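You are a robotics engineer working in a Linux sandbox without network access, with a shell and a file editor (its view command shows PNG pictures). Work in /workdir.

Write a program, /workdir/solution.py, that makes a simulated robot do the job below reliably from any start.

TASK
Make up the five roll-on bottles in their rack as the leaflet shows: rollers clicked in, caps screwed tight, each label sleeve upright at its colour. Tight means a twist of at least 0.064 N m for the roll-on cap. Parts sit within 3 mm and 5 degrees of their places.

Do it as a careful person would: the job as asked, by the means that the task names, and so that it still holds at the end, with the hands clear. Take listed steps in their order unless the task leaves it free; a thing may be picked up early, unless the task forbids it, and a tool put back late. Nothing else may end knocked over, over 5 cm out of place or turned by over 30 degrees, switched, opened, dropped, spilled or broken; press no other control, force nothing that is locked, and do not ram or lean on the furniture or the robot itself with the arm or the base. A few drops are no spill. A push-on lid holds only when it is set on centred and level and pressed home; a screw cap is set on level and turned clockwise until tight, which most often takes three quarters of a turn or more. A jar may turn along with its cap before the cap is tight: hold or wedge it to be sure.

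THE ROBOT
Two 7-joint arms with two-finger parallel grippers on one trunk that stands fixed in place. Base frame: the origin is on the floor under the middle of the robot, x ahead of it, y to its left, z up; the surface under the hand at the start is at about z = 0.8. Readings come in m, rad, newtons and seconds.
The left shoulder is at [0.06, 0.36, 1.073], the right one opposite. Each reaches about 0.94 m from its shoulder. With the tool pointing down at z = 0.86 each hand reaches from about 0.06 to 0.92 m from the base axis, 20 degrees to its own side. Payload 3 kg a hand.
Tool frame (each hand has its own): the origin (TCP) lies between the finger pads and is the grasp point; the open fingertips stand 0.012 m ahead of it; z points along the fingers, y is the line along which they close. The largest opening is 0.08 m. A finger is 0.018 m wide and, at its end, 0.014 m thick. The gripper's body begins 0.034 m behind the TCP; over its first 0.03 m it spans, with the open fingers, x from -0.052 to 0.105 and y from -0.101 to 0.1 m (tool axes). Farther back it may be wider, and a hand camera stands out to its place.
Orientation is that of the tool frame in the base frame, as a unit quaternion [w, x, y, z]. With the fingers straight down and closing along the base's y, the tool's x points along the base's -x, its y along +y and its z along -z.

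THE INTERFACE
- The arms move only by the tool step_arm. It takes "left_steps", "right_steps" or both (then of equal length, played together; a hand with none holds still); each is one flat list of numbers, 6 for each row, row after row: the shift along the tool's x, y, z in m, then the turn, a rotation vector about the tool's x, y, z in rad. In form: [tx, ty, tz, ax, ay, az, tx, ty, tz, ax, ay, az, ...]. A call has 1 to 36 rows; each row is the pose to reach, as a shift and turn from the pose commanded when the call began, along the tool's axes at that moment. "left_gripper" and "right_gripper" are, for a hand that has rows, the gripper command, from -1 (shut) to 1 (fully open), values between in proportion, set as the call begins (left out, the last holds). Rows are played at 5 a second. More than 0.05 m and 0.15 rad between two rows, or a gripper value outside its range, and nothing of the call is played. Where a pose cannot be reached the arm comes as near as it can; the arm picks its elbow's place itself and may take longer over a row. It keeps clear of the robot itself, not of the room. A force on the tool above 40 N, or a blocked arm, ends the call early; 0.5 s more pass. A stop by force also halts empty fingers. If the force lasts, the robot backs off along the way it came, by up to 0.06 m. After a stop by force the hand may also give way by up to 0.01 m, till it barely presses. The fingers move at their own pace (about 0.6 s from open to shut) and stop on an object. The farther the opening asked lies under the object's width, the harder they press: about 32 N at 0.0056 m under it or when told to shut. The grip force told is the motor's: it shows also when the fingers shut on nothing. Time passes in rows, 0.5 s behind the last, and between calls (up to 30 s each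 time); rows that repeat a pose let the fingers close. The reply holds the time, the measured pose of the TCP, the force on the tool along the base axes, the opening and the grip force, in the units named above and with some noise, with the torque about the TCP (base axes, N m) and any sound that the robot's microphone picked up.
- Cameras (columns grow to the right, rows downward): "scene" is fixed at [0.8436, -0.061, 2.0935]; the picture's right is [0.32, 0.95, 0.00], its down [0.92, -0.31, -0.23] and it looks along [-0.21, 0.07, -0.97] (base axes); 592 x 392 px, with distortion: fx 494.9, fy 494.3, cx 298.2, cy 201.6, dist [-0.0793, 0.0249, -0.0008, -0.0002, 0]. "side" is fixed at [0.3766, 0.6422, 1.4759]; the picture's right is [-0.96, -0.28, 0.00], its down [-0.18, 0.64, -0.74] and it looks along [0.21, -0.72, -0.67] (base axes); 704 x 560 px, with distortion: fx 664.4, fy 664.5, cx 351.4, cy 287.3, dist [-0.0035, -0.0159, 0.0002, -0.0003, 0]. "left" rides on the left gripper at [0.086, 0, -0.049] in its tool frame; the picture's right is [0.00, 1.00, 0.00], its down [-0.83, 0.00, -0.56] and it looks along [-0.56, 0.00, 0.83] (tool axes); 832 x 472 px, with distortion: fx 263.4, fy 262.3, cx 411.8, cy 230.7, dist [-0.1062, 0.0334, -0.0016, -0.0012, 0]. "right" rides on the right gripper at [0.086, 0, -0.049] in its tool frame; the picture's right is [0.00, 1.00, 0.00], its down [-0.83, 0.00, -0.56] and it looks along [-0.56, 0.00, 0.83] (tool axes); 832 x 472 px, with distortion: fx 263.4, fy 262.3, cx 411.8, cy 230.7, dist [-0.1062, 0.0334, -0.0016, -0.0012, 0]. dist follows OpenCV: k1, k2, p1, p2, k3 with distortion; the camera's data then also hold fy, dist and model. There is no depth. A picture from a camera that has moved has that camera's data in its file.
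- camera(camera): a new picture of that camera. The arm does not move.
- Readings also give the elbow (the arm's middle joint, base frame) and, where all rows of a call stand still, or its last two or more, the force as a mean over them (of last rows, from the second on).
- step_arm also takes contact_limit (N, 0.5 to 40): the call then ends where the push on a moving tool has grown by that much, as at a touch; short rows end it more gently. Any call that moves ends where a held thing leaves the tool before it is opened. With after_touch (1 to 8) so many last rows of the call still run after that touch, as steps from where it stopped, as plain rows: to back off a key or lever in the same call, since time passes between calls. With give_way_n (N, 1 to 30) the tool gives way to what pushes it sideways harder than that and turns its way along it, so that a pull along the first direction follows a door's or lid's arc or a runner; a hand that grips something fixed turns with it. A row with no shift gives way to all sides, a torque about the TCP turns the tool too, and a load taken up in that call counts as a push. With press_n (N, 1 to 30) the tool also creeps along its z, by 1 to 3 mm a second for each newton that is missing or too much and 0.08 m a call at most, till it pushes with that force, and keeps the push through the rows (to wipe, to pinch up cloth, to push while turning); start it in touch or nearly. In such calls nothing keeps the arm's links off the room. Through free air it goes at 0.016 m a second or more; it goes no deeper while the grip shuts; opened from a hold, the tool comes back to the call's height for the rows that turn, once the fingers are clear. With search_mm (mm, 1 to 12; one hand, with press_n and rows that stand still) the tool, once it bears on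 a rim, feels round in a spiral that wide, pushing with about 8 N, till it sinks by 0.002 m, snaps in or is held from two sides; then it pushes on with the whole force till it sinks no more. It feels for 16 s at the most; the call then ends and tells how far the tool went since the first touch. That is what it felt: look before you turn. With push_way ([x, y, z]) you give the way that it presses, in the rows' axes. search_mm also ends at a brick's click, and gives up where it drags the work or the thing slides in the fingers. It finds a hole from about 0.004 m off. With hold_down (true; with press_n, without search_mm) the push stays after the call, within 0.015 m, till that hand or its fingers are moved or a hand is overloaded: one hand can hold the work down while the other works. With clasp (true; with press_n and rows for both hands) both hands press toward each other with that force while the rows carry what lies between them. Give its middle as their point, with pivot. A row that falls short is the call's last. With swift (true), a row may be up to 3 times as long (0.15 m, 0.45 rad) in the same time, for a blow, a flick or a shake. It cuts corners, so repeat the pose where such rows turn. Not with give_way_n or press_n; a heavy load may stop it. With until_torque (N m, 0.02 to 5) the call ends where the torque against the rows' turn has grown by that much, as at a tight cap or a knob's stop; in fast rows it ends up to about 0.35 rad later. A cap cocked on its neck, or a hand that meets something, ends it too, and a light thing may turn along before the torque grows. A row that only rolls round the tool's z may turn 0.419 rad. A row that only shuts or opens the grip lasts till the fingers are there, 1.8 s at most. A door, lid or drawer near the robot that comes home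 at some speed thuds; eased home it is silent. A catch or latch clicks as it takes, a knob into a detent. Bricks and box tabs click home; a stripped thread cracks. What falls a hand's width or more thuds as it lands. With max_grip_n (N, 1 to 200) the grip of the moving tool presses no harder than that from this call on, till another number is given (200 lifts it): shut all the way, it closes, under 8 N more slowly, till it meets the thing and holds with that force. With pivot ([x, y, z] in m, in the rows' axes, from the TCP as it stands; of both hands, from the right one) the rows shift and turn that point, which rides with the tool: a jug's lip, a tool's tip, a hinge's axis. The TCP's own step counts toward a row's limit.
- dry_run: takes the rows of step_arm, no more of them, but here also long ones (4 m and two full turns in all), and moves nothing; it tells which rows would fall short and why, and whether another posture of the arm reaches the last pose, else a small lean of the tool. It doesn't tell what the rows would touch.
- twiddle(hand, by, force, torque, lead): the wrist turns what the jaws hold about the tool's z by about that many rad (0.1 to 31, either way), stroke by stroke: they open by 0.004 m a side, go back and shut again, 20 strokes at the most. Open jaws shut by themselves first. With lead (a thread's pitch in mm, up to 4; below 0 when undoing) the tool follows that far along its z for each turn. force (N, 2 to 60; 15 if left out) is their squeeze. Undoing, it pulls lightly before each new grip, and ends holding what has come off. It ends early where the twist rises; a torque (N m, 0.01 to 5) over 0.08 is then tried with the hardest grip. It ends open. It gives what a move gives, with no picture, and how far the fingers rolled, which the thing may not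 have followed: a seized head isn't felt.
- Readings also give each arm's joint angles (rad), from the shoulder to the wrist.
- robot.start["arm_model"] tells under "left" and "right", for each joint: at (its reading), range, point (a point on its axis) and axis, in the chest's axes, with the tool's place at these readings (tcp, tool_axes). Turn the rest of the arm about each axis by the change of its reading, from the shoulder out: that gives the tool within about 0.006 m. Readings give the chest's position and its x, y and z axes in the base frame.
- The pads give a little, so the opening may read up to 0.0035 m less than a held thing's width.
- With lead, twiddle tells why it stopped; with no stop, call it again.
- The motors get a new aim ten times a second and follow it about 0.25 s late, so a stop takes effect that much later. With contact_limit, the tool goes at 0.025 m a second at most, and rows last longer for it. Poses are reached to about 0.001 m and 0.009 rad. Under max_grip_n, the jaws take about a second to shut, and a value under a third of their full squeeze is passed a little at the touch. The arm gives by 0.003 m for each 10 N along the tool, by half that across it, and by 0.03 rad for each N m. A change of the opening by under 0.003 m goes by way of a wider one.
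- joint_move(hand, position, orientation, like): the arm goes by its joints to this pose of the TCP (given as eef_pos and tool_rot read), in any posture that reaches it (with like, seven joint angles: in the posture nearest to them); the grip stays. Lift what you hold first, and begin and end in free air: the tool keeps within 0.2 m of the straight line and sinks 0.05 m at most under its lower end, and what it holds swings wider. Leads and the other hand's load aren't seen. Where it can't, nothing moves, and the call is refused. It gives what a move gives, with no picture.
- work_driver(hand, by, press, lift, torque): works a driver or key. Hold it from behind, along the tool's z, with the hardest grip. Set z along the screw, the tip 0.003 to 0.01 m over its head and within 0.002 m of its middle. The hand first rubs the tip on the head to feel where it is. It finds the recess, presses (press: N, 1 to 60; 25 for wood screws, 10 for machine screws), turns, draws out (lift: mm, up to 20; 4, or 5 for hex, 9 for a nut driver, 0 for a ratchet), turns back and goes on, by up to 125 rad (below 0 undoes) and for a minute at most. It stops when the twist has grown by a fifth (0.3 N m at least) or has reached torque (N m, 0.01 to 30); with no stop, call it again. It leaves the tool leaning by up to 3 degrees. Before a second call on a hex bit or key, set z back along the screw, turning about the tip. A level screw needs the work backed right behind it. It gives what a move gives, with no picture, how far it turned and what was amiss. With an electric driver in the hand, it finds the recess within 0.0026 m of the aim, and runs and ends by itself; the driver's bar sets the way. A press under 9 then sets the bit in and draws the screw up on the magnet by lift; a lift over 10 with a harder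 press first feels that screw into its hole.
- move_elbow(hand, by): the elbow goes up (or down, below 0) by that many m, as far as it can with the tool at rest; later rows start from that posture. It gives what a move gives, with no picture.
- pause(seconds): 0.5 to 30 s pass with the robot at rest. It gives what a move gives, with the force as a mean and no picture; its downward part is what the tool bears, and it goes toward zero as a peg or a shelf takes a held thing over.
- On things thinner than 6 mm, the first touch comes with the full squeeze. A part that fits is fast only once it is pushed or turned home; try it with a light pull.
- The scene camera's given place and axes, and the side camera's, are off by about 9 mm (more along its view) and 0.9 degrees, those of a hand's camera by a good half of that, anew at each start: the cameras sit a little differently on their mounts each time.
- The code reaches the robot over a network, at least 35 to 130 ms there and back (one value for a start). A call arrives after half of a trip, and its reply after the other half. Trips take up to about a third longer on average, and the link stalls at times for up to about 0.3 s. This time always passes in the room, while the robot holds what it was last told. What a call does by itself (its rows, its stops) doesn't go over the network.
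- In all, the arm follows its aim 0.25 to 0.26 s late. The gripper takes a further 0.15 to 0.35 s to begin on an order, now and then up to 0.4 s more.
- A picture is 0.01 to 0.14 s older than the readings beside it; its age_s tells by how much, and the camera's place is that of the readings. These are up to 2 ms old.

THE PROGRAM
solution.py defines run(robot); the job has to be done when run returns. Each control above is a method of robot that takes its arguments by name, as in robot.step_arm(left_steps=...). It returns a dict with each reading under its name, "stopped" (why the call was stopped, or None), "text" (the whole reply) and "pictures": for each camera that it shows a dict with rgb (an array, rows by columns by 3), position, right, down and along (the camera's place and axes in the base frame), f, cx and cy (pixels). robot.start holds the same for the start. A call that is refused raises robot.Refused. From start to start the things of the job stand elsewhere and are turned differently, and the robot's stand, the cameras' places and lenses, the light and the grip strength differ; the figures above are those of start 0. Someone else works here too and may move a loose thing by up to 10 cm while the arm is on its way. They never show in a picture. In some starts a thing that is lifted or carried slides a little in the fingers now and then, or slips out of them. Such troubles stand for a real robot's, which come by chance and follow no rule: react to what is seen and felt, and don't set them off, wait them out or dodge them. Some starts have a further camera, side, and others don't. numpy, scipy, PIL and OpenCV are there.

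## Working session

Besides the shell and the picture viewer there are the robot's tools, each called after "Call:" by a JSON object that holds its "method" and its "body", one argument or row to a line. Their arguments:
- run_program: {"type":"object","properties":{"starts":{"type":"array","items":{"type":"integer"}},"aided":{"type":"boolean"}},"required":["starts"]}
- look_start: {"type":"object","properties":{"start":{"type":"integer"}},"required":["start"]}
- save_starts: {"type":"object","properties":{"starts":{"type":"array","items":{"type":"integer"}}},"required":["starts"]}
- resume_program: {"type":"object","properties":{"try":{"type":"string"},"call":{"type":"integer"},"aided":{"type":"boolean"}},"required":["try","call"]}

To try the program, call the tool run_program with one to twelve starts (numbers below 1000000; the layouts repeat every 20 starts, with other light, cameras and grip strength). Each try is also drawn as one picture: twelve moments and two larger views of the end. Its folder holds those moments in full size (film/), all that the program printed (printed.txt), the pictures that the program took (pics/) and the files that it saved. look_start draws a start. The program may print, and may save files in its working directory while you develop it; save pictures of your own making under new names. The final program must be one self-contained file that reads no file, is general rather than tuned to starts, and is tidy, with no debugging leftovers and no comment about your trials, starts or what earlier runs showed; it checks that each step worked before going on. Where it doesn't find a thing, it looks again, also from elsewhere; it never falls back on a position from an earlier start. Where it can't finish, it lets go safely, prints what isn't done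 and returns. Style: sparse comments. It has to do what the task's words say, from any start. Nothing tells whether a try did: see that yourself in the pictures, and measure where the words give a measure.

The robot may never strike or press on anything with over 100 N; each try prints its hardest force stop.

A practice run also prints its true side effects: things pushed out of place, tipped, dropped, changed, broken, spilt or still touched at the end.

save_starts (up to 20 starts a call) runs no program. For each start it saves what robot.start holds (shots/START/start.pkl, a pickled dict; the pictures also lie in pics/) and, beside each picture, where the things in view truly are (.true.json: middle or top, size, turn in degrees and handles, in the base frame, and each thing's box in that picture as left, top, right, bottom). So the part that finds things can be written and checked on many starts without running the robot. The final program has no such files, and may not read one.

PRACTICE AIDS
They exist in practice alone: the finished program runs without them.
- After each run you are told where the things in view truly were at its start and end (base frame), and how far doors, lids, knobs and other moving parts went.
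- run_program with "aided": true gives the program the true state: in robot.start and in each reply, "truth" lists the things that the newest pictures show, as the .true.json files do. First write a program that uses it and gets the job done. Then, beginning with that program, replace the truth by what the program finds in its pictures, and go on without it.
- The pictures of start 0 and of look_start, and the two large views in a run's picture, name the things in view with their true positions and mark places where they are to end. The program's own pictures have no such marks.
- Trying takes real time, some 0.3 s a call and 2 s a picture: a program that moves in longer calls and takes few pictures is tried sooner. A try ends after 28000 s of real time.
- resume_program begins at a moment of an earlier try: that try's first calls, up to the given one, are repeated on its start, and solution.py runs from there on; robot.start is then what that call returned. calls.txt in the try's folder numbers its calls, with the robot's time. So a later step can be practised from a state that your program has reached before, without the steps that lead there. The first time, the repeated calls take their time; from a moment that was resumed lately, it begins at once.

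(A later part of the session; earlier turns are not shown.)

```bash
cd /workdir && sed -n 1,520p solution.py
```

```text
"""Make up five roll-on bottles in their rack: bottles, rollers, caps, then label sleeves."""
from collections import Counter
from contextlib import suppress
from dataclasses import dataclass, field
from itertools import product

import cv2
import numpy as np
from scipy.ndimage import gaussian_filter1d
from scipy.optimize import least_squares, linear_sum_assignment
from scipy.spatial import cKDTree
from scipy.spatial.transform import Rotation

MM = 1e-3
TABLE_ABOUT = 0.8
UP = np.array([0.0, 0.0, 1.0])
TOOL_DOWN = np.diag([-1.0, 1.0, -1.0])
CAMERA_PLACE = np.array([0.086, 0.0, -0.049])
CAMERA_AXES = np.array([[0, 1, 0], [-0.8269, 0, -0.5624], [-0.5624, 0, 0.8269]]).T
TIP, WIDE = 12 * MM, 80 * MM
WRIST_BACK, WRIST_ASIDE, WRIST_TURN, STRETCH = 0.207, 0.088, 2.55, 0.708

RACK_HALF = np.array([130, 33]) * MM
RACK_HEIGHT, HOLES = 28 * MM, range(5)
HOLE_PITCH, HOLE_ROW, HOLE_RADIUS = 50 * MM, 8 * MM, 12.6 * MM
LABEL_ROW, LABEL_HALF = -21 * MM, np.array([22.1, 9.0]) * MM
LEAFLET_HALF_WIDTH, LEAFLET_SLOPE, CLUTTER_HEIGHT = 0.23, 0.35, 13 * MM

# The steps in the leaflet's order, with the height of each part's foot over the table once it is in place.
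SEATS = {"bottle": 8 * MM, "roller": 68 * MM, "cap": 64 * MM, "sleeve": 28 * MM}
MOUTHS = {"bottle": 28 * MM, "roller": 76 * MM, "cap": 92 * MM, "sleeve": 96 * MM}
RELEASE_SHORT = {"bottle": [0, 8 * MM], "roller": [1 * MM], "cap": [7 * MM], "sleeve": [16 * MM, 30 * MM, 45 * MM]}
# Middle and half width of the hue in degrees, and least saturation.
HUES = {"purple": (283, 28, 0.2), "green": (112, 35, 0.2), "yellow": (51, 8, 0.55), "pink": (354, 13, 0.2),
        "blue": (205, 28, 0.2)}
CAP_GRIP, CAP_TRAVEL, CAP_DOWN = 29 * MM, 7 * MM, 1.6 * MM
CAP_LEAD, CAP_TORQUE, CAP_PRESS = 3 * MM / (2 * np.pi), 0.09, 15
AMPLE_ROOM, PATIENCE = 12 * MM, 7
SLANTS = (0, 0.2, -0.2, 0.35, -0.35, 0.55, -0.55)
HEADINGS = [np.array([np.cos(angle), np.sin(angle), 0]) for angle in np.arange(16) * np.pi / 8]
NUDGES = np.array([[0, 0, 0], [1, 0, 0], [-1, 0, 0], [0, 1, 0], [0, -1, 0]]) * 0.7 * MM
# Distance ahead, height over the table and outward yaw of the hand in successive surveys.
SWEEPS = [(0.57, 0.19, 0), (0.65, 0.17, 0.4), (0.53, 0.16, -0.3)]
# Shift from the middle of the rack's top, yaw and lean.
CALIBRATION_VIEWS = [([-0.04, 0.07, 0.1], 1.1, 0), ([-0.04, 0.05, 0.1], -0.6, 0), ([-0.06, 0, 0.12], 0, -0.35),
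                     ([-0.04, -0.07, 0.1], -1.1, 0), ([-0.03, -0.06, 0.09], 0.3, 0)]


def unit(v):
    return v / np.maximum(np.linalg.norm(v, axis=-1, keepdims=True), 1e-12)


def ramp(x, zero, one):
    return np.clip((x - zero) / (one - zero), 0, 1)


def wrap(angle):
    return (angle + np.pi) % (2 * np.pi) - np.pi


def spin(yaw):
    return Rotation.from_euler("z", yaw).as_matrix()


def turned(vector):
    return Rotation.from_rotvec(vector).as_matrix()


def apart(a, b):
    return np.linalg.norm(np.asarray(a)[..., :2] - np.asarray(b)[..., :2], axis=-1)


def at(point, z):
    return np.array([point[0], point[1], z])


def grid(low, high, step, z):
    x, y = np.meshgrid(np.arange(low[0], high[0] + 1e-9, step), np.arange(low[1], high[1] + 1e-9, step),
                       indexing="ij")
    return np.dstack([x, y, np.full(x.shape, z)])


class View:
    """A picture from a hand camera; mount holds the six corrections to that camera's given pose."""

    def __init__(self, picture, offset, mount, gap):
        self.rgb = np.ascontiguousarray(picture["rgb"], np.uint8)
        self.focal = np.array([picture["f"], picture.get("fy", picture["f"])])
        self.middle = np.array([picture["cx"], picture["cy"]])
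        self.dist = np.array(picture.get("dist", np.zeros(5)), float)
        u, _, vt = np.linalg.svd(np.array([picture["right"], picture["down"], picture["along"]]).T)
        self.given = np.array(picture["position"]) + offset, u @ vt
        self.mount, self.gap = mount, gap
        self.maps = {}

    def pose(self, mount=None):
        mount = self.mount if mount is None else mount
        place, axes = self.given
        return place + axes @ mount[:3], axes @ turned(mount[3:])

    @property
    def eye(self):
        return self.pose()[0]

    def project(self, points, mount=None):
        place, axes = self.pose(mount)
        local = (points - place) @ axes
        depth = np.maximum(local[..., 2], 1e-3)
        x, y = local[..., 0] / depth, local[..., 1] / depth
        k1, k2, p1, p2, k3 = self.dist
        r = np.minimum(x * x + y * y, 5.0)
        gain = 1 + r * (k1 + r * (k2 + r * k3))
        bent = [x * gain + 2 * p1 * x * y + p2 * (r + 2 * x * x), y * gain + p1 * (r + 2 * y * y) + 2 * p2 * x * y]
        return np.stack(bent, -1) * self.focal + self.middle

    def sample(self, name, pixels):
        if name not in self.maps:
            self.maps[name] = self.draw(name)
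        flat = np.clip(pixels, -9, 9999).reshape(-1, 2).astype(np.float32)
        block = np.pad(flat, ((0, 1024 - len(flat) % 1024), (0, 0))).reshape(-1, 1024, 2)
        image = self.maps[name]
        values = cv2.remap(image, block, None, cv2.INTER_CUBIC if name == "rgb" else cv2.INTER_LINEAR)
        values = values.reshape(-1, *image.shape[2:])[:len(flat)].reshape(*pixels.shape[:-1], *image.shape[2:])
        return values / np.float32(1 if name == "rgb" else 255)

    def draw(self, name):
        if name == "rgb":
            return self.rgb
        if name == "detail":
            shade = 255 * np.log(self.rgb.mean(2, dtype=np.float32) + 20)
            return cv2.GaussianBlur(shade, (0, 0), 1.5) - cv2.GaussianBlur(shade, (0, 0), 8)
        return (255 * (self.free_of_gripper() if name == "free" else likeness(self.rgb, name))).astype(np.uint8)

    def free_of_gripper(self):
        place, axes = self.given
        tool = axes @ CAMERA_AXES.T
        mask = np.zeros(self.rgb.shape[:2], np.float32)
        palm = self.project(place + tool @ ([0.022, 0, -0.032] - CAMERA_PLACE))
        mask[4:min(int(palm[1]), len(mask) - 4), 4:-4] = 1
        tip, root = [(2, 14), (17, 14), (2, -10), (21, -10)], [(3, -8), (21, -5), (33, -20), (33, -40), (8, -40)]
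        for side, section in product((-1, 1), (tip, root)):
            corners = np.array([[x, side * (self.gap / 2 / MM + y), z] for y, z in section for x in (-12, 12)]) * MM
            hull = cv2.convexHull(self.project(place + (corners - CAMERA_PLACE) @ tool.T).round().astype(np.int32))
            cv2.fillConvexPoly(mask, hull, 0)
        return mask

    def shows(self, points, parts=()):
        """Which points lie in the picture, hidden neither by the gripper nor by the given parts."""
        seen = self.sample("free", self.project(points)) > 0.5
        for part in parts:
            seen &= ~part.hides(self.eye, points)
        return seen

    def across(self, points, tangents, outward):
        """Pixels of contour points and the outward normals of the contour there."""
        pixels = self.project(points)
        along = unit(self.project(points + tangents * 1e-4) - pixels)
        normals = np.stack([-along[..., 1], along[..., 0]], -1)
        sign = ((self.project(points + outward * 1e-4) - pixels) * normals).sum(-1, keepdims=True)
        return pixels, np.where(sign < 0, -normals, normals)

    def edges(self, pixels, normals, reach, brighter=False):
        """The strongest nearby edge along each normal: its pixel and whether there is one."""
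        steps = np.arange(-reach - 2, reach + 2.01, 0.25)
        colours = self.sample("rgb", pixels[:, None] + steps[:, None] * normals[:, None])
        slope = gaussian_filter1d(colours, 2.5, axis=1, order=1) * 4
        strength = slope.mean(2) if brighter else np.sqrt((slope ** 2).mean(2))
        inner = strength[:, 8:-8]
        peaks = (inner >= strength[:, 7:-9]) & (inner >= strength[:, 9:-7])
        best = (inner * peaks * np.exp(-(steps[8:-8] / reach) ** 2)).argmax(1) + 8
        before, peak, after = (strength[np.arange(len(best)), best + k] for k in (-1, 0, 1))
        shift = steps[best] + 0.25 * np.clip(0.5 * (before - after) / (before - 2 * peak + after - 1e-6), -1, 1)
        return pixels + shift[:, None] * normals, (peak > 2.5) & (peak >= before) & (peak >= after)


def likeness(rgb, name):
    """How much each pixel looks like the named material, from 0 to 1."""
    hue, saturation, value = cv2.split(cv2.cvtColor(rgb.astype(np.float32) / 255, cv2.COLOR_RGB2HSV))

    def relative(channel):
        small = cv2.resize(channel, None, fx=1 / 8, fy=1 / 8, interpolation=cv2.INTER_AREA)
        around = cv2.medianBlur((small * 255).astype(np.uint8), 15)
        return channel * 255 / (cv2.resize(around, channel.shape[::-1]) + 1.0)

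    if name in HUES:
        middle, width, vivid = HUES[name]
        like = ramp(abs((hue - middle + 180) % 360 - 180), 1.4 * width, 0.8 * width) * \
            ramp(saturation - 0.15 * (value > 0.97), vivid - 0.12, vivid)
    elif name == "roller":
        like = np.maximum(ramp(relative(saturation), 0.8, 0.55), ramp(saturation, 0.35, 0.25)) * ramp(value, 0.2, 0.35)
    elif name == "bottle":
        like = np.maximum(ramp(value, 0.7, 0.5), ramp(relative(value), 0.85, 0.65))
        like *= ramp(saturation, 0.55, 0.72) * ramp(abs(hue - 13), 20, 13)
    elif name == "cap":
        like = np.maximum(ramp(value, 0.45, 0.3), ramp(relative(value), 0.7, 0.5))
        like *= np.maximum(ramp(saturation, 0.9, 0.75), ramp(value, 0.14, 0.08))
    elif name == "grey":
        like = ramp(value, 0.65, 0.5) * np.maximum(ramp(saturation, 0.55, 0.4), ramp(value, 0.14, 0.08))
    else:
        like = ramp(value, 0.6, 0.4)
    return like.astype(np.float32)


def rack_contours():
    """Edge points of the holes and labels on the rack's top, their normals toward the brighter side, their hole."""
    rows = []
    for hole in HOLES:
        x = (hole - 2) * HOLE_PITCH
        for angle in np.arange(20) * np.pi / 10:
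            c, s = np.cos(angle), np.sin(angle)
            rows.append([x + HOLE_RADIUS * c, HOLE_ROW + HOLE_RADIUS * s, 0, c, s, 0, hole])
        for side in (-1, 1):
            for t in np.linspace(-0.88, 0.88, 12):
                rows.append([x + t * LABEL_HALF[0], LABEL_ROW + side * LABEL_HALF[1], 0.35 * MM, 0, -side, 0, -1])
            for t in (-0.8, -0.65, -0.5, 0.5, 0.65, 0.8):
                rows.append([x + side * LABEL_HALF[0], LABEL_ROW + t * LABEL_HALF[1], 0.35 * MM, -side, 0, 0, -1])
    rows = np.array(rows)
    return rows[:, :3], rows[:, 3:6], rows[:, 6]


RACK_POINTS, RACK_NORMALS, RACK_POINT_HOLE = rack_contours()
LABEL_SPOTS = np.array([[[(hole - 2) * HOLE_PITCH + x * MM, LABEL_ROW + y * MM, 0]
                         for x in (-17, 0, 17) for y in (-5.5, 5.5)] for hole in HOLES])
BODY_SPOTS = np.array([[x * HOLE_PITCH / 2, y * MM, 0] for x in range(-5, 6) for y in (-4, 10, 24)])


@dataclass
class Rack:
    top: np.ndarray
    yaw: float

    def world(self, local):
        return self.top + np.asarray(local) @ spin(self.yaw).T

    def hole(self, index):
        return self.world([(index - 2) * HOLE_PITCH, HOLE_ROW, 0])

    def surface(self):
        return self.world(np.mgrid[-1:1:45j, -1:1:12j, :1].reshape(3, -1).T * [*RACK_HALF, 0])

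    def flipped(self):
        return Rack(self.world([0, 2 * LABEL_ROW, 0]), wrap(self.yaw + np.pi))

    def distance(self, points):
        local = (np.asarray(points) - self.top) @ spin(self.yaw)
        return np.linalg.norm(np.maximum(abs(local[..., :2]) - RACK_HALF, 0), axis=-1)


def mean_likeness(views, name, points, parts=()):
    """Likeness at the points, averaged over the last axis and over the views that show them."""
    total = weight = 0
    for view in views:
        seen = view.shows(points, parts)
        total = total + (view.sample(name, view.project(points)) * seen).sum(-1)
        weight = weight + seen.sum(-1)
    return total / (weight + 0.5)


def label_colours(views, rack):
    scores = np.array([mean_likeness(views, name, rack.world(LABEL_SPOTS)) for name in HUES]).T
    return [list(HUES)[k] for k in linear_sum_assignment(-scores)[1]]


def search_rack(views, z):
    """The pose at which five labels of five colours lie beside a dark bar."""
    spots = grid((0.3, -0.7), (1.0, 0.7), 3 * MM, z).reshape(-1, 1, 3)
    marks = np.max([mean_likeness(views, name, spots) for name in ("purple", "blue")], 0)
    seeds = spots[np.argsort(-marks)[:min(400, (marks > 0.25).sum())], 0]
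    best, found = 0.2, None
    for yaw in np.radians(np.arange(0, 360, 3)) if len(seeds) else ():
        labels = LABEL_SPOTS @ spin(yaw).T
        tops = (seeds[:, None] - labels.mean(1)).reshape(-1, 3)
        dark = mean_likeness(views, "dark", tops[:, None] + BODY_SPOTS @ spin(yaw).T)
        tops, dark = tops[dark > 0.5], dark[dark > 0.5]
        if len(tops):
            colours = [mean_likeness(views, name, tops[:, None, None] + labels).max(1) for name in HUES]
            score = dark * np.mean(colours, 0)
            if score.max() > best:
                best, found = score.max(), Rack(tops[score.argmax()], yaw)
    if found is None:
        return None
    return max(found, found.flipped(), key=lambda rack: sum(align_rack(view, rack)[1] for view in views))


def rack_edges(view, rack, reach, parts):
    points, normals = rack.world(RACK_POINTS), RACK_NORMALS @ spin(rack.yaw).T
    pixels, across = view.across(points, np.cross(normals, UP), normals)
    found, good = view.edges(pixels, across, reach, brighter=True)
    seen = view.shows(points, parts)
    return found, across, good & seen, seen.sum()


def align_rack(view, rack, parts=(), span=12 * MM):
    """Slide and turn the rack to where its edges meet the most contrast."""
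    seen = view.shows(rack.world(RACK_POINTS), parts)
    shifts = grid((-span, -span), (span, span), 1.2 * MM, 0).reshape(-1, 1, 3)
    best, found = 0, rack
    for yaw in rack.yaw + np.radians(np.arange(-4, 4.1, 1)) if seen.any() else ():
        points, normals = Rack(rack.top, yaw).world(RACK_POINTS[seen]), RACK_NORMALS[seen] @ spin(yaw).T
        across = view.across(points, np.cross(normals, UP), normals)[1]
        pixels = view.project(points + shifts)
        step = (view.sample("rgb", pixels + 1.5 * across) - view.sample("rgb", pixels - 1.5 * across)).mean(-1)
        score = np.clip(step, -15, 40).sum(1)
        if score.max() > best:
            best, found = score.max(), Rack(rack.top + shifts[score.argmax(), 0], yaw)
    return found, best


def fit_rack(view, rack, parts=()):
    """The rack's exact pose near the given one, or None if it is not there."""
    rack = align_rack(view, rack, parts)[0]
    for reach in (3, 2, 1.5):
        found, across, good, seen = rack_edges(view, rack, reach, parts)
        if good.sum() < 25:
            return None

        def errors(x):
            moved = Rack(rack.top + at(x, 0) * MM, rack.yaw + x[2] / 100)
            return np.r_[((view.project(moved.world(RACK_POINTS)) - found) * across).sum(1)[good] + x[3], x[3]]

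        fit = least_squares(errors, np.zeros(4), loss="cauchy", f_scale=0.3)
        rack = Rack(rack.top + at(fit.x, 0) * MM, rack.yaw + fit.x[2] / 100)
    return rack if (abs(fit.fun) < 0.6).sum() > 0.55 * seen else None


def calibrate(views, rack):
    """Fit the camera's mount to views of the rack; gives the rack, or None if the views do not agree."""
    racks = [align_rack(view, rack, span=18 * MM)[0] for view in views]
    z, x = rack.top[2], np.r_[views[0].mount, rack.top[:2], rack.yaw, 0, 0]
    for reach in (5, 4, 3, 2, 1.5):
        edges = [rack_edges(view, guess, reach, ()) for view, guess in zip(views, racks)]

        def errors(x):
            points = Rack(at(x[6:], z), x[8]).world(RACK_POINTS)
            swell = np.where(RACK_POINT_HOLE < 0, x[9], x[10])
            return [(((view.project(points, x[:6]) - found) * across).sum(1) + swell)[good]
                    for view, (found, across, good, _) in zip(views, edges)]

        x = least_squares(lambda x: np.concatenate(errors(x) + [x[:6] * 30, x[9:]]), x, loss="cauchy",
                          f_scale=reach / 5, x_scale=np.r_[np.full(9, MM), 1, 1]).x
        views[0].mount[:] = x[:6]
        racks = [Rack(at(x[6:], z), x[8])] * len(views)
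    agree = [(abs(error) < 0.6).sum() / max(edge[3], 60) for error, edge in zip(errors(x), edges)]
    return racks[0] if min(agree) > 0.55 else None


class Shape:
    """A solid of revolution: outline and rims as (radius, height) in mm, grip height, usual share of visible edges."""

    def __init__(self, outline, rims, grip, agreement):
        self.outline, self.rims = np.array(outline) * MM, np.array(rims) * MM
        self.radius, self.height = self.outline.max(0)
        self.grip, self.agreement = grip * MM, agreement
        flank = []
        for low, high in zip(self.outline, self.outline[1:]):
            count = int(round(np.linalg.norm(high - low) / self.height * 14))
            flank += [[*(low + (high - low) * (k + 0.5) / count), *unit(high - low)] for k in range(count)]
        self.flank = np.array(flank)

    def radius_at(self, height):
        return np.interp(height, self.outline[:, 1], self.outline[:, 0])


SLEEVE = Shape([(14.5, 0), (14.5, 26)], [(14.5, 0), (14.5, 26), (12.5, 26)], grip=24, agreement=0.8)
SHAPES = {
    "bottle": Shape([(10.6, 0), (12, 1.5), (12, 51.6), (9.5, 57), (9.5, 68)], [(11.4, 1), (12, 51.6), (7.3, 68)],
                    grip=48, agreement=0.66),
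    "roller": Shape([(5.1, 0), (6.3, 2), (6.3, 7.9), (7.8, 8), (7.8, 17.4), (6.5, 20.7), (4.5, 21.1), (4, 22),
                     (3.3, 22.8), (2.4, 23.4), (0.9, 24)], [(5.1, 0), (7.8, 8), (4.9, 20.7)],
                    grip=20.5, agreement=0.77),
    "cap": Shape([(11.8, 0), (12, 30.5), (10.5, 32)], [(11.8, 0), (12, 30.5), (10.5, 32)], grip=26.5, agreement=0.8),
    **{colour: SLEEVE for colour in HUES},
}
FREEDOM = np.diag([MM] * 3 + [0.05] * 3)


@dataclass(eq=False)
class Part:
    kind: str
    foot: np.ndarray
    axis: np.ndarray = field(default_factory=UP.copy)

    @property
    def shape(self):
        return SHAPES[self.kind]

    @property
    def name(self):
        return f"{self.kind} sleeve" if self.kind in HUES else self.kind

    @property
    def standing(self):
        return abs(self.axis[2]) > 0.9

    @property
    def middle(self):
        return self.along(self.shape.height / 2)

    def along(self, height):
        return self.foot + self.axis * height

    def moved(self, shift, turn=(0, 0, 0)):
        axis = turned(turn) @ self.axis
        return Part(self.kind, self.middle + shift - axis * self.shape.height / 2, axis)

    def reversed(self):
        return Part(self.kind, self.along(self.shape.height), -self.axis)

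    def distance(self, points):
        offset = points - self.foot
        height = offset @ self.axis
        radial = np.linalg.norm(offset - height[..., None] * self.axis, axis=-1) - self.shape.radius_at(height)
        return np.maximum(radial, np.maximum(-height, height - self.shape.height))

    def overlaps(self, other):
        return self.distance(np.vstack([other.surface(), other.middle])).min() < -3 * MM

    def hides(self, eye, points, margin=1.5 * MM):
        rays = unit(points - eye)
        nearest = rays @ (self.middle - eye)
        size = np.hypot(self.shape.height / 2, self.shape.radius) + margin
        close = np.sum((self.middle - eye) ** 2) - nearest ** 2 < size ** 2
        depths = np.minimum(nearest[close, None] + np.linspace(-size, size, 30),
                            np.linalg.norm(points[close] - eye, axis=-1, keepdims=True))
        close[close] = (self.distance(eye + rays[close, None] * depths[..., None]) < margin).any(-1)
        return close

    def around(self, eye, angles):
        """Directions square to the axis, at the given angles from the side that faces the eye."""
        side = unit(np.cross(self.axis, eye - self.foot))[..., None, :]
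        return np.cos(angles)[:, None] * np.cross(side, self.axis) + np.sin(angles)[:, None] * side

    def surface(self):
        radial = self.around(self.foot + [0.3, 0.2, 1], np.arange(12) * np.pi / 6)
        heights = np.linspace(0, self.shape.height - MM, int(self.shape.height / (12 * MM)) + 2)
        return np.vstack([self.along(z + MM) + self.shape.radius_at(z) * radial for z in heights])

    def contour(self, eye):
        """Points of the edges seen from the eye, with their tangents and outward directions."""
        above = (eye - self.foot) @ self.axis
        away = np.linalg.norm(eye - self.along(above))
        r, z, dr, dz = self.shape.flank.T
        cosine = (r + dr / dz * (above - z)) / away
        r, z, dr, dz = np.tile(self.shape.flank[abs(cosine) < 1], (2, 1)).T[..., None]
        radial = self.around(eye, np.outer([-1, 1], np.arccos(cosine[abs(cosine) < 1])).ravel())
        edges = [(self.along(z) + r * radial, dr * radial + dz * self.axis, dz * radial - dr * self.axis)]
        radial = self.around(eye, np.arange(20) * np.pi / 10)
        edges += [(self.along(z) + r * radial, np.cross(self.axis, radial), radial) for r, z in self.shape.rims]
        points, tangents, outward = map(np.concatenate, zip(*edges))
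        seen = ~self.hides(eye, points, -0.3 * MM)
        return points[seen], tangents[seen], outward[seen]

    def patches(self, eye):
        """Points on the side that faces the eye, and points just beside the part."""
        heights = np.repeat([0.25, 0.5, 0.75, 0.95], 4) * self.shape.height
        radii = self.shape.radius_at(heights)[:, None]
        core = self.foot[..., None, :] + heights[:, None] * self.axis
        return (core + (radii - 1.2 * MM) * self.around(eye, np.tile([-0.9, -0.3, 0.3, 0.9], 4)),
                core[..., ::2, :] + (self.shape.radius + 6 * MM) * self.around(eye, np.tile([-1.57, 1.57], 4)))


def resting(kind, spots, axis):
    shape = SHAPES[kind]
    return Part(kind, spots if axis[2] else spots + UP * shape.radius - axis * shape.height / 2, axis)


def colour_match(views, part, others=()):
    """How much the part's place, and the place beside it, have the part's colour."""
    total, weight = [0, 0], [0, 0]
    for view in views:
        for k, points in enumerate(part.patches(view.eye)):
            seen = view.shows(points, others)
            total[k] = total[k] + (view.sample(part.kind, view.project(points)) * seen).sum(-1)
            weight[k] = weight[k] + seen.sum(-1)
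    return total[0] / (weight[0] + 1), total[1] / (weight[1] + 1)


def visible_contours(views, part, others):
    for view in views:
        points, tangents, outward = part.contour(view.eye)
        seen = view.shows(points, others)
        if seen.mean() > 0.25:
            yield view, points[seen], *view.across(points[seen], tangents[seen], outward[seen])


def alignments(views, part, shifts, others, count):
    """The part shifted to the few places where its edges meet the most contrast, each with its score."""
    contrast = [np.zeros((len(shifts), 1))]
    for view, points, _, across in visible_contours(views, part, others):
        pixels = view.project(points + shifts[:, None])
        step = view.sample("rgb", pixels + 1.2 * across) - view.sample("rgb", pixels - 1.2 * across)
        contrast.append(np.sqrt(np.minimum(np.linalg.norm(step, axis=-1), 90)))
    colour = colour_match(views, Part(part.kind, part.foot + shifts, part.axis))[0]
    score = np.hstack(contrast).mean(1) * (0.5 + colour)
    for _ in range(count):
        best = shifts[score.argmax()]
        yield score.max(), part.moved(best)
        score[np.linalg.norm(shifts - best, axis=1) < 2.5 * MM] = 0


def fit_part(views, part, freedom, others=()):
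    """Fit the part's edges; each row of freedom is an allowed shift and turn. A true match scores about 1."""
    for reach in (3, 2, 1.5):
        edges = [(view, points, across, *view.edges(pixels, across, reach))
                 for view, points, pixels, across in visible_contours(views, part, others)]
        if sum(edge[4].sum() for edge in edges) < 10:
            return part, 0.0

        def errors(x):
            change = x[:-1] @ freedom
            turn, middle = turned(change[3:]), part.middle
            return np.concatenate([
                ((view.project((points - middle) @ turn.T + middle + change[:3]) - found) * across).sum(1)[good] + x[-1]
                for view, points, across, found, good in edges] + [x[:-1] * 0.05, x[-1:] * 2])

        fit = least_squares(errors, np.zeros(len(freedom) + 1), loss="cauchy", f_scale=reach / 4, max_nfev=15)
        part = part.moved(*np.split(fit.x[:-1] @ freedom, 2))
    return part, (abs(fit.fun[:-len(fit.x)]) < 0.7).sum() / sum(len(edge[1]) for edge in edges) / part.shape.agreement
```

```bash
cd /workdir && sed -n 520,1000p solution.py
```

```text
def best_fit(views, part, shifts, turns, freedom, others=(), count=3):
    """The best match among the part's present pose and the most promising of the shifted and turned ones."""
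    guesses = [guess for turn in turns for guess in alignments(views, part.moved(0, turn), shifts, others, count)]
    fits = []
    for guess in [part] * (count > 1) + [guess for _, guess in sorted(guesses, key=lambda pair: -pair[0])[:count]]:
        found, agreement = fit_part(views, guess, freedom, others)
        inside, beside = colour_match(views, found, others)
        fits.append((found, agreement * ramp(inside - 0.5 * beside, 0.05, 0.3)))
    return max(fits, key=lambda fit: fit[1] - 0.12 * ramp(np.linalg.norm(fit[0].foot - part.foot), MM, 3 * MM))


def locate(views, part, others=(), span=9 * MM, count=3):
    """The part's exact place on the table near the given one, and how well it matches there."""
    shifts = grid((-span, -span), (span, span), span / 7, 0).reshape(-1, 3)
    shifts += np.outer(shifts @ part.axis, part.axis) * part.shape.height / 0.07
    turns, freedom = ((0,), FREEDOM[:2]) if part.standing else ((-0.15, 0, 0.15), FREEDOM[[0, 1, 5]])
    return best_fit(views, part, shifts, np.outer(turns, UP), freedom, others, count)


def locate_slid(views, part, tool):
    """The pose of a part that may have slid down between the pads of a tool with these axes."""
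    shifts = np.outer(np.arange(-14, 3, 0.5) * MM, UP)
    return best_fit(views, part, shifts, np.zeros((1, 3)), np.array([FREEDOM[2], tool[:, 1] @ FREEDOM[:3]]), count=6)


def locate_swung(views, part, tool):
    """The pose of a part that may have shifted and swung any way between the pads."""
    shifts = grid((-14 * MM, -14 * MM), (14 * MM, 14 * MM), MM, 0).reshape(-1, 3)[:, [0, 2, 1]] @ tool.T
    turns = np.outer(np.linspace(-0.6, 0.6, 17), tool[:, 1])
    return best_fit(views, part, shifts, turns, np.vstack([FREEDOM[:3], tool[:, 1] @ FREEDOM[3:]]))


def candidates(views, kind, spots, axes, count, others):
    """The likeliest places of a part, by colour, among spots on the table."""
    matches = [colour_match(views, resting(kind, spots, axis), others) for axis in axes]
    scores = np.array([inside - 0.8 * beside for inside, beside in matches])
    for _ in range(count):
        if not scores.size or scores.max() < 0.2:
            break
        way, spot = np.unravel_index(scores.argmax(), scores.shape)
        yield resting(kind, spots[spot], axes[way])
        scores[np.ix_(np.array(axes) @ axes[way] > 0.5, apart(spots, spots[spot]) < 18 * MM)] = 0


def lettering(view, sleeve):
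    """The print on the third of a sleeve that faces the camera, which holds its word once."""
    radial = sleeve.around(view.eye, np.arange(-32, 32) * np.pi / 96)
    points = sleeve.along(np.linspace(7, 19, 25)[:, None, None] * MM) + sleeve.shape.radius * radial
    shade = view.sample("rgb", view.project(points)).mean(-1) + 1
    shade /= shade[[0, 1, -2, -1]].mean(0)
    shade -= shade.mean(1, keepdims=True)
    return shade / (np.linalg.norm(shade) + 1e-9)


def resemblance(print_a, print_b):
    return max((print_a * np.roll(print_b, shift, (0, 1))).sum() for shift in product(range(-3, 4), range(64)))


def closedness(view, cap, others):
    """Above zero if the cap's top shows an even face, below zero if it shows a hollow."""
    top = cap.along(cap.shape.height)
    face = top + np.vstack([r * MM * cap.around(view.eye, np.arange(12) * np.pi / 6) for r in (2.5, 5, 7.5)])
    facing = unit(view.eye - top) @ cap.axis
    dim, bright = np.percentile(view.sample("rgb", view.project(face)).mean(-1), (10, 90)) + 0.5
    return (dim / bright - 0.55) * max(0, facing - 0.3) * view.shows(face, others).all()


class Setback(Exception):
    """A step did not go as planned."""


def required(found, complaint):
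    if not found:
        raise Setback(complaint)
    return found


@dataclass
class Pose:
    """A place of the TCP; lean tips the fingers away from the camera's side."""
    place: np.ndarray
    yaw: float = 0.0
    lean: float = 0.0

    @property
    def axes(self):
        return Rotation.from_euler("ZY", [self.yaw, -self.lean]).as_matrix() @ TOOL_DOWN

    @property
    def eye(self):
        return self.place + self.axes @ CAMERA_PLACE

    def shifted(self, shift):
        return Pose(self.place + shift, self.yaw, self.lean)

    def at_height(self, z):
        return Pose(at(self.place, z), self.yaw, self.lean)

    def way_to(self, goal, step, turn):
        shift, yaw, lean = goal.place - self.place, goal.yaw - self.yaw, goal.lean - self.lean
        count = int(max(np.linalg.norm(shift) / step, np.hypot(yaw, lean) / turn)) + 1
        return [Pose(self.place + shift * t, self.yaw + yaw * t, self.lean + lean * t)
                for t in np.arange(1, count + 1) / count]

    def to_world(self, part):
        return Part(part.kind, self.place + self.axes @ part.foot, self.axes @ part.axis)

    def to_tool(self, part):
        return Part(part.kind, (part.foot - self.place) @ self.axes, part.axis @ self.axes)


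def opening(load):
    return (load.shape.height if abs(load.axis[1]) > 0.9 else 2 * load.shape.radius) + 7 * MM


class Hand:
    def __init__(self, robot, name):
        self.robot, self.name, self.side = robot, name, 1 if name == "left" else -1
        start = robot.start
        self.shoulder = np.add(start["chest position"], start["arm_model"][name]["point"][0])
        self.home = Pose(self.shoulder + [0.36, 0.06 * self.side, 0])
        self.mount, self.offsets, self.load, self.sounds = np.zeros(6), [], None, ""
        self.read(start)

    def read(self, reply):
        self.place = np.array(reply[f"{self.name}_eef_pos"])
        self.axes = Rotation.from_quat(np.roll(reply[f"{self.name}_tool_rot"], -1)).as_matrix()
        self.gap = reply[f"{self.name}_finger_gap"]
        self.sounds += str(reply.get("heard", ""))

    def easiest_yaw(self, place):
        away = place - self.shoulder
        return np.arctan2(away[1], away[0]) - self.side * np.pi / 4

    def unwound(self, pose):
        middle = self.easiest_yaw(pose.place)
        return Pose(pose.place, middle + wrap(pose.yaw - middle), pose.lean)

    @property
    def pose(self):
        yaw = np.arctan2(-self.axes[0, 1], self.axes[1, 1])
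        return self.unwound(Pose(self.place, yaw, np.arctan2(-self.axes[2, 0], -self.axes[2, 2])))

    @property
    def carried(self):
        return self.pose.to_world(self.load)

    def reaches(self, pose, spare=0.0):
        along = pose.axes[:, 2]
        arm = pose.place - WRIST_BACK * along - self.shoulder
        arm -= WRIST_ASIDE * unit(arm - (arm @ along) * along)
        return 0.25 < np.linalg.norm(arm) < STRETCH - spare and (self.shoulder + arm)[2] > TABLE_ABOUT + 0.125 \
            and abs(pose.yaw - self.easiest_yaw(pose.place)) < WRIST_TURN

    def works_at(self, pose, spare=0.0):
        return self.reaches(pose, spare) and self.reaches(pose.at_height(TABLE_ABOUT + 0.16), spare - 5 * MM)

    def within_reach(self, pose):
        while not self.reaches(pose, 0.01) and apart(pose.place, self.shoulder) > 0.5:
            pose = pose.shifted(unit(at(self.shoulder - pose.place, 0)) * 5 * MM)
        return pose

    def rows(self, poses):
        return [np.r_[(pose.place - self.place) @ self.axes, Rotation.from_matrix(self.axes.T @ pose.axes).as_rotvec()]
                for pose in poses]

    def play(self, rows, gap=None, **options):
        options[f"{self.name}_steps"] = np.ravel(rows).tolist()
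        if gap is not None:
            options[f"{self.name}_gripper"] = float(np.clip(2 * gap / WIDE - 1, -1, 1))
        try:
            reply = self.robot.step_arm(**options)
        except self.robot.Refused as refusal:
            raise Setback(f"a move was refused: {refusal}") from refusal
        self.read(reply)
        self.check_grip()
        return reply["stopped"]

    def follow(self, poses, gap=None, **options):
        """Go through the poses; tells why the arm stopped early, if it did."""
        for first in range(0, len(poses), 20):
            stopped = self.play(self.rows(poses[first:first + 20]), gap, **options)
            if stopped:
                return stopped
        return None

    def go(self, *goals, gap=None):
        poses = [self.pose]
        for goal in goals:
            poses += poses[-1].way_to(goal, 0.025 if self.load else 0.04, 0.13) + [goal]
        stopped = self.follow(poses[1:], gap)
        if not stopped and 5 * MM < np.linalg.norm(self.place - goals[-1].place) < 0.03:
            stopped = self.follow([goals[-1]] * 2)
        if stopped or np.linalg.norm(self.place - goals[-1].place) > 8 * MM:
            raise Setback(f"the {self.name} arm stopped short: {stopped}")

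    def settle(self, goal, within=0.25 * MM):
        for _ in range(5):
            if apart(self.place, goal.place) < within:
                break
            self.follow([goal] * 2)

    def lower(self, goal, force=3.0, step=3 * MM):
        """Go down gently; tells whether something was touched."""
        return bool(self.follow(self.pose.way_to(goal, step, 0.05), contact_limit=force))

    def grip(self, gap):
        self.play(np.zeros((4, 6)), gap)

    def twist(self, angle, step, press, torque):
        """Turn clockwise while pressing down; tells why the hand stopped early, if it did."""
        turns = np.r_[np.zeros(4), np.linspace(0, angle, int(abs(angle) / step) + 2)]
        stopped = self.play(np.outer(turns, np.eye(6)[5]), press_n=press, until_torque=torque)
        if not stopped:
            self.play(np.zeros((5, 6)), press_n=1)
        return stopped

    def release(self):
        gap, self.load = opening(self.load), None
        self.grip(gap)

    def track_load(self, view):
        """Note how far the load has slid down between the pads; tells whether it was recognised there."""
        found, match = locate_slid([view], self.carried, self.axes)
        slide = (found.foot - self.carried.foot)[2]
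        if match > 0.55 and abs(slide) > 1.5 * MM:
            self.load = self.pose.to_tool(self.carried.moved(UP * slide))
        return match > 0.45

    def check_grip(self):
        if self.load and self.gap < self.load.shape.radius:
            name, self.load = self.load.name, None
            raise Setback(f"the {name} is not in the fingers")
        # Fingers that have closed further on a bottle now hold it by its neck.
        if self.load and self.load.kind == "bottle" and self.gap < 19 * MM and self.load.foot[2] < 55 * MM:
            self.load = self.load.moved(self.load.axis * -18 * MM)

    def look(self):
        picture = self.robot.camera(camera=self.name)["pictures"][self.name]
        self.offsets.append(self.place + self.axes @ CAMERA_PLACE - picture["position"])
        return View(picture, np.mean(self.offsets, 0), self.mount, self.gap)


def gripper_boxes(gap):
    """Middles and half sizes, in the tool frame, of the fingers, palm, side block, camera, its strut and the wrist."""
    face = gap / 2 / MM
    finger = [(-9, 9, face, face + 14.5, -5, 12), (-10, 10, face, face + 17.5, -9, -5),
              (-10, 10, face, face + 21, -14, -9), (-11, 11, face + 3, face + 26, -34, -14)]
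    boxes = finger + [(x0, x1, -y1, -y0, z0, z1) for x0, x1, y0, y1, z0, z1 in finger] + [
        (-20, 20, -102, 102, -107, -34), (-52, -20, -17, 17, -80, -44), (75, 97, -13, 13, -60, -46),
        (70, 108, -13, 13, -80, -60), (20, 70, -8, 8, -92, -62), (-48, 48, -90, 90, -260, -107)]
    boxes = np.reshape(boxes, (-1, 3, 2)) * MM
    return boxes.mean(2), np.diff(boxes)[..., 0] / 2


def clearance(pose, gap, obstacles, table):
    """The gripper's least distance from the obstacle points on its way down; negative if it would meet the table."""
    middles, halves = gripper_boxes(gap)
    axes = pose.axes
    if (pose.place[2] + middles @ axes[2] - halves @ abs(axes[2])).min() < table + 0.5 * MM:
        return -1.0
    near = obstacles[apart(obstacles, pose.place) < 0.14 + 0.25 * abs(pose.lean)] - pose.place
    local = np.vstack([near - UP * lift * MM for lift in (range(0, 21, 5) if abs(pose.lean) > 0.1 else (0,))]) @ axes
    return np.sqrt((np.maximum(abs(local[:, None] - middles) - halves, 0) ** 2).sum(-1).min(initial=1))


def poses_holding(load, goal):
    """The poses of the tool that bring a part held like this to the goal."""
    slant, heading = np.arctan2(-load.axis[0], -load.axis[2]), np.arctan2(goal.axis[1], goal.axis[0])
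    if goal.standing:
        ways = [(yaw, slant) for yaw in np.radians(np.arange(-180, 180, 6)) if abs(load.axis[1]) < 0.9]
    elif abs(load.axis[1]) > 0.9:
        ways = [(heading - load.axis[1] * np.pi / 2, 0)]
    else:
        ways = [(heading, wrap(slant - np.pi / 2)), (heading + np.pi, wrap(slant + np.pi / 2))]
    poses = [Pose(goal.foot, yaw, lean) for yaw, lean in ways if abs(lean) < 1]
    return [pose.shifted(-pose.axes @ load.foot) for pose in poses]


@dataclass
class Leaflet:
    foot: np.ndarray
    yaw: float

    def surface(self, half_width, height, step):
        y, z, _ = grid((-half_width, 0), (half_width, height), step, 0).reshape(-1, 3).T
        return self.foot[..., None, :] + np.c_[z * LEAFLET_SLOPE, y, z] @ spin(self.yaw).T

    def distance(self, point):
        return (self.foot - point) @ spin(self.yaw)[:, 0]

    def covers(self, points):
        local = (points - self.foot) @ spin(self.yaw)
        return (local[..., 0] > -5 * MM) & (abs(local[..., 1]) < LEAFLET_HALF_WIDTH)


def fit_leaflet(views, rack):
    """The leaning plane behind the rack on which the views show the same print."""
    feet = rack.top - UP * RACK_HEIGHT + np.outer(np.arange(0.035, 0.2, 1.5 * MM), [1, 0, 0])
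    fits = []
    for yaw in np.radians(np.arange(-4, 5)):
        points = Leaflet(feet, yaw).surface(0.17, 0.2, 0.008)
        seen = np.array([view.shows(points) for view in views])
        detail = np.array([view.sample("detail", view.project(points)) for view in views]) * seen
        energy = (detail ** 2).sum(0)
        match = (detail.sum(0) ** 2 - energy).sum(1) / ((energy * (seen.sum(0) - 1)).sum(1) + 1e-6)
        fits.append((match.max(), Leaflet(feet[match.argmax()], yaw)))
    return max(fits, key=lambda fit: fit[0])[1]


def nearest(views, point, count):
    return sorted(views, key=lambda view: np.linalg.norm(view.eye - point))[:count]


def in_plain_view(view, part, others):
    return view.shows(part.patches(view.eye)[0], others).mean() > 0.8


class Bench:
    """What is known of the things on the table."""

    def __init__(self, rack, views):
        self.rack, self.table = rack, rack.top[2] - RACK_HEIGHT
        self.colours, self.leaflet = label_colours(views, rack), fit_leaflet(views, rack)
        self.placed, self.finished, self.prints = [[] for _ in HOLES], set(), {}
        self.loose, self.bumps, self.clutter, self.ground = [], [], np.zeros((0, 3)), np.zeros((0, 3))

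    def seated(self, step, hole, rack=None):
        foot = at((rack or self.rack).hole(hole), self.table + SEATS[step])
        return Part(self.colours[hole] if step == "sleeve" else step, foot)

    def parts(self, but=None, full_rack=None):
        """All parts but those at the given one's place, with a full rack in place of the real one if given."""
        racked = [self.seated(step, hole, full_rack) for hole in HOLES
                  for step in (SEATS if full_rack else self.placed[hole])]
        return [part for part in self.loose + racked if but is None or apart(part.middle, but.middle) > 8 * MM]

    def obstacles(self, but=None, full_rack=None):
        fixed = [(full_rack or self.rack).surface(), self.leaflet.surface(LEAFLET_HALF_WIDTH, 0.3, 0.012), self.clutter]
        return np.vstack(fixed + self.bumps + [part.surface() for part in self.parts(but, full_rack)])

    def hides(self, eye, part):
        return any(other.hides(eye, part.surface()).mean() > 0.3 for other in self.parts(part))

    def note_placed(self, step, hole):
        self.placed[hole].append(step)
        self.finished.discard((step, hole))

    def to_do(self):
        return [(step, hole) for step, hole in product(SEATS, HOLES)
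                if step not in self.placed[hole] or (step, hole) not in self.finished]

    def seat_match(self, views, step, hole):
        """How well the views show the part in its seat; NaN if they do not show the seat."""
        seat = self.seated(step, hole)
        others = self.parts(seat)
        views = nearest([view for view in views if in_plain_view(view, seat, others)], seat.foot, 3)
        return fit_part(views, seat, FREEDOM[:2], others)[1] * colour_match(views, seat, others)[0] if views else np.nan

    def missing(self):
        kinds = [part.kind for part in self.parts()]
        return [kind for kind in SHAPES for _ in range((1 if kind in HUES else 5) - kinds.count(kind))]

    def find_rack(self, views):
        """Update the rack's pose, searching afresh if it has been moved; tells whether it was found."""
        def fitted(guess):
            fits = (fit_rack(view, guess, self.parts()) for view in nearest(views, guess.top, 3)) if guess else ()
            return next(filter(None, fits), None)

        rack = fitted(self.rack) or fitted(search_rack(views, self.rack.top[2]))
        self.rack = rack or self.rack
        return rack is not None

    def review_rack(self, views):
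        """Note parts that have left the rack, and missing ones that have fallen into their seat."""
        for hole, steps in enumerate(self.placed):
            while steps and self.seat_match(views, steps[-1], hole) < 0.17:
                steps.pop()
            for step in list(SEATS)[len(steps):][:1]:
                if self.seated(step, hole).kind in self.missing() and self.seat_match(views, step, hole) > 0.5:
                    self.note_placed(step, hole)

    def inset(self, spots):
        """How far the spots lie inside the stretch of table on which things have stood."""
        hull = cv2.convexHull(self.ground[:, :2].astype(np.float32))
        return np.array([cv2.pointPolygonTest(hull, tuple(spot[:2]), True) for spot in spots])

    def find_parts(self, views, fallen_too):
        spots = grid((0.4, -0.6), (0.92, 0.62), 4 * MM, self.table).reshape(-1, 3)
        spots = spots[(self.rack.distance(spots) > 4 * MM) & ~self.leaflet.covers(spots)]
        shown = [part for part in self.loose if any(in_plain_view(view, part, self.parts(part)) for view in views)]
        self.loose = [part for part in self.loose if part not in shown]
        self.add_parts(views, shown, 0.7)
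        searches = [(spots, [UP])]
        if fallen_too and self.missing():
            bare = spots[cKDTree(self.clutter).query(spots)[0] > CLUTTER_HEIGHT + MM]
            inset, rack_top = self.inset(bare), self.rack.surface()
            searches += [(rack_top, [UP]), (rack_top, HEADINGS), (bare[inset > -0.03], HEADINGS),
                         (bare[(inset <= -0.03) & (inset > -0.16)], HEADINGS)]
        for least in (0.85, 0.7):
            self.add_parts(views, [part for search in searches for part in self.guess_parts(views, *search)], least)
        self.add_parts(views, [part for part in shown if self.has_place_for(part)], 0.5)
        if not fallen_too or "cap" not in self.missing():
            self.find_clutter(views, spots)
        self.ground = np.vstack([self.ground, self.rack.surface()] + [part.surface() for part in self.loose])

    def find_clutter(self, views, spots):
        for height in (CLUTTER_HEIGHT, 2 * MM):
            spots = spots[mean_likeness(views, "grey", spots[:, None] + UP * height, self.parts()) > 0.7]
        tops = spots + UP * CLUTTER_HEIGHT
        for part in self.loose:
            tops = tops[part.distance(tops) > 6 * MM]
        self.clutter = (tops + grid((-3 * MM, -3 * MM), (3 * MM, 3 * MM), 6 * MM, 0)[:, :, None]).reshape(-1, 3)

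    def guess_parts(self, views, spots, axes):
        for kind, count in Counter(self.missing()).items():
            shape, upright = SHAPES[kind], axes[0][2] > 0
            tall = shape.height if upright else 2 * shape.radius
            front = [[-0.7 * shape.radius, 0, z * tall] for z in (0.3, 0.8)]
            likely = spots[mean_likeness(views, kind, spots[:, None] + front, self.parts()) > 0.2]
            others = self.parts() if upright else ()
            yield from candidates(views, kind, likely, axes, 4 + 2 * count + len(axes) // 2, others)

    def add_parts(self, views, guesses, least):
        found = [locate(nearest(views, part.foot, 4), part, self.parts(), count=1) for part in guesses]
        for part, match in sorted(found, key=lambda pair: -pair[1]):
            if match > 0.45 and part.kind in self.missing() and self.has_place_for(part):
                part, match = locate(nearest(views, part.foot, 4), part, self.parts(), 3 * MM, 1)
                if match > least + 0.04 * (not part.standing):
                    self.loose.append(part.reversed() if self.lies_other_way(views, part) else part)

    def has_place_for(self, part):
        clear = part.middle[2] > self.rack.top[2] or self.rack.distance(part.middle) > part.shape.radius - 3 * MM
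        return clear and not any(other.overlaps(part) for other in self.parts())

    def lies_other_way(self, views, part):
        """Tell the ends of a lying cap apart by its hollow, and those of a sleeve by its print."""
        def evidence(way):
            if part.kind == "cap":
                return sum(closedness(view, way, others) for view in views)
            clear = nearest([view for view in views if in_plain_view(view, way, others)], way.middle, 3)
            return sum(resemblance(lettering(view, way), self.prints[way.kind]) for view in clear) / 10

        others, two_faced = self.parts(part), part.kind == "cap" or part.kind in self.prints
        return two_faced and not part.standing and evidence(part.reversed()) > evidence(part) + 0.01

    def disturbed(self, view, near):
        """Whether a part that should be in plain view has gone from its place."""
        for part in self.loose:
            others = self.parts(part)
            if apart(part.foot, near) < 0.17 and in_plain_view(view, part, others):
                if colour_match([view], part, others)[0] < 0.1:
                    return True
        return False

    def free_spots(self, near):
        """Empty places among the things on the table, the roomiest and nearest first."""
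        spots = grid(self.ground.min(0), self.ground.max(0), 0.01, self.table).reshape(-1, 3)
        spots = spots[self.inset(spots) > 0.01]
        obstacles = self.obstacles()
        room = cKDTree(obstacles[:, :2]).query(spots[:, :2])[0]
        worth = np.minimum(room, 0.04) - 0.05 * apart(spots, near)
        return [spots[k] for k in np.argsort(-worth) if room[k] > 0.02]


def grasp_of(kind, slant=0.0, height=None, contact=(0, 0, 0)):
    """A part in the tool frame, slanted against the fingers, with the given height of it at the contact point."""
    axis = np.array([-np.sin(slant), 0, -np.cos(slant)])
    return Part(kind, np.array(contact) * MM - axis * (height or SHAPES[kind].grip), axis)


def grasps_for(part):
    """The ways to hold a part, best first. Only the first one for a lying part can stand it up again."""
    kind, shape = part.kind, part.shape
    if part.standing:
        return [grasp_of(kind, slant) for slant in SLANTS] + [grasp_of(kind, 0, shape.grip + 6 * MM)]
    across = [grasp_of(kind, side * np.pi / 2 + slant, 0.53 * shape.height, (0, 0, 8))
              for slant in (0, 0.35, -0.35) for side in (1, -1)]
    by_ends = [Part(kind, [0, 0, 8 * MM] - axis * shape.height / 2, axis) for axis in np.outer((1, -1), [0.0, 1, 0])]
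    return [grasp_of(kind, 0.63, 0.72 * shape.height, (-5.5, 0, 8.2))] + across + by_ends
```

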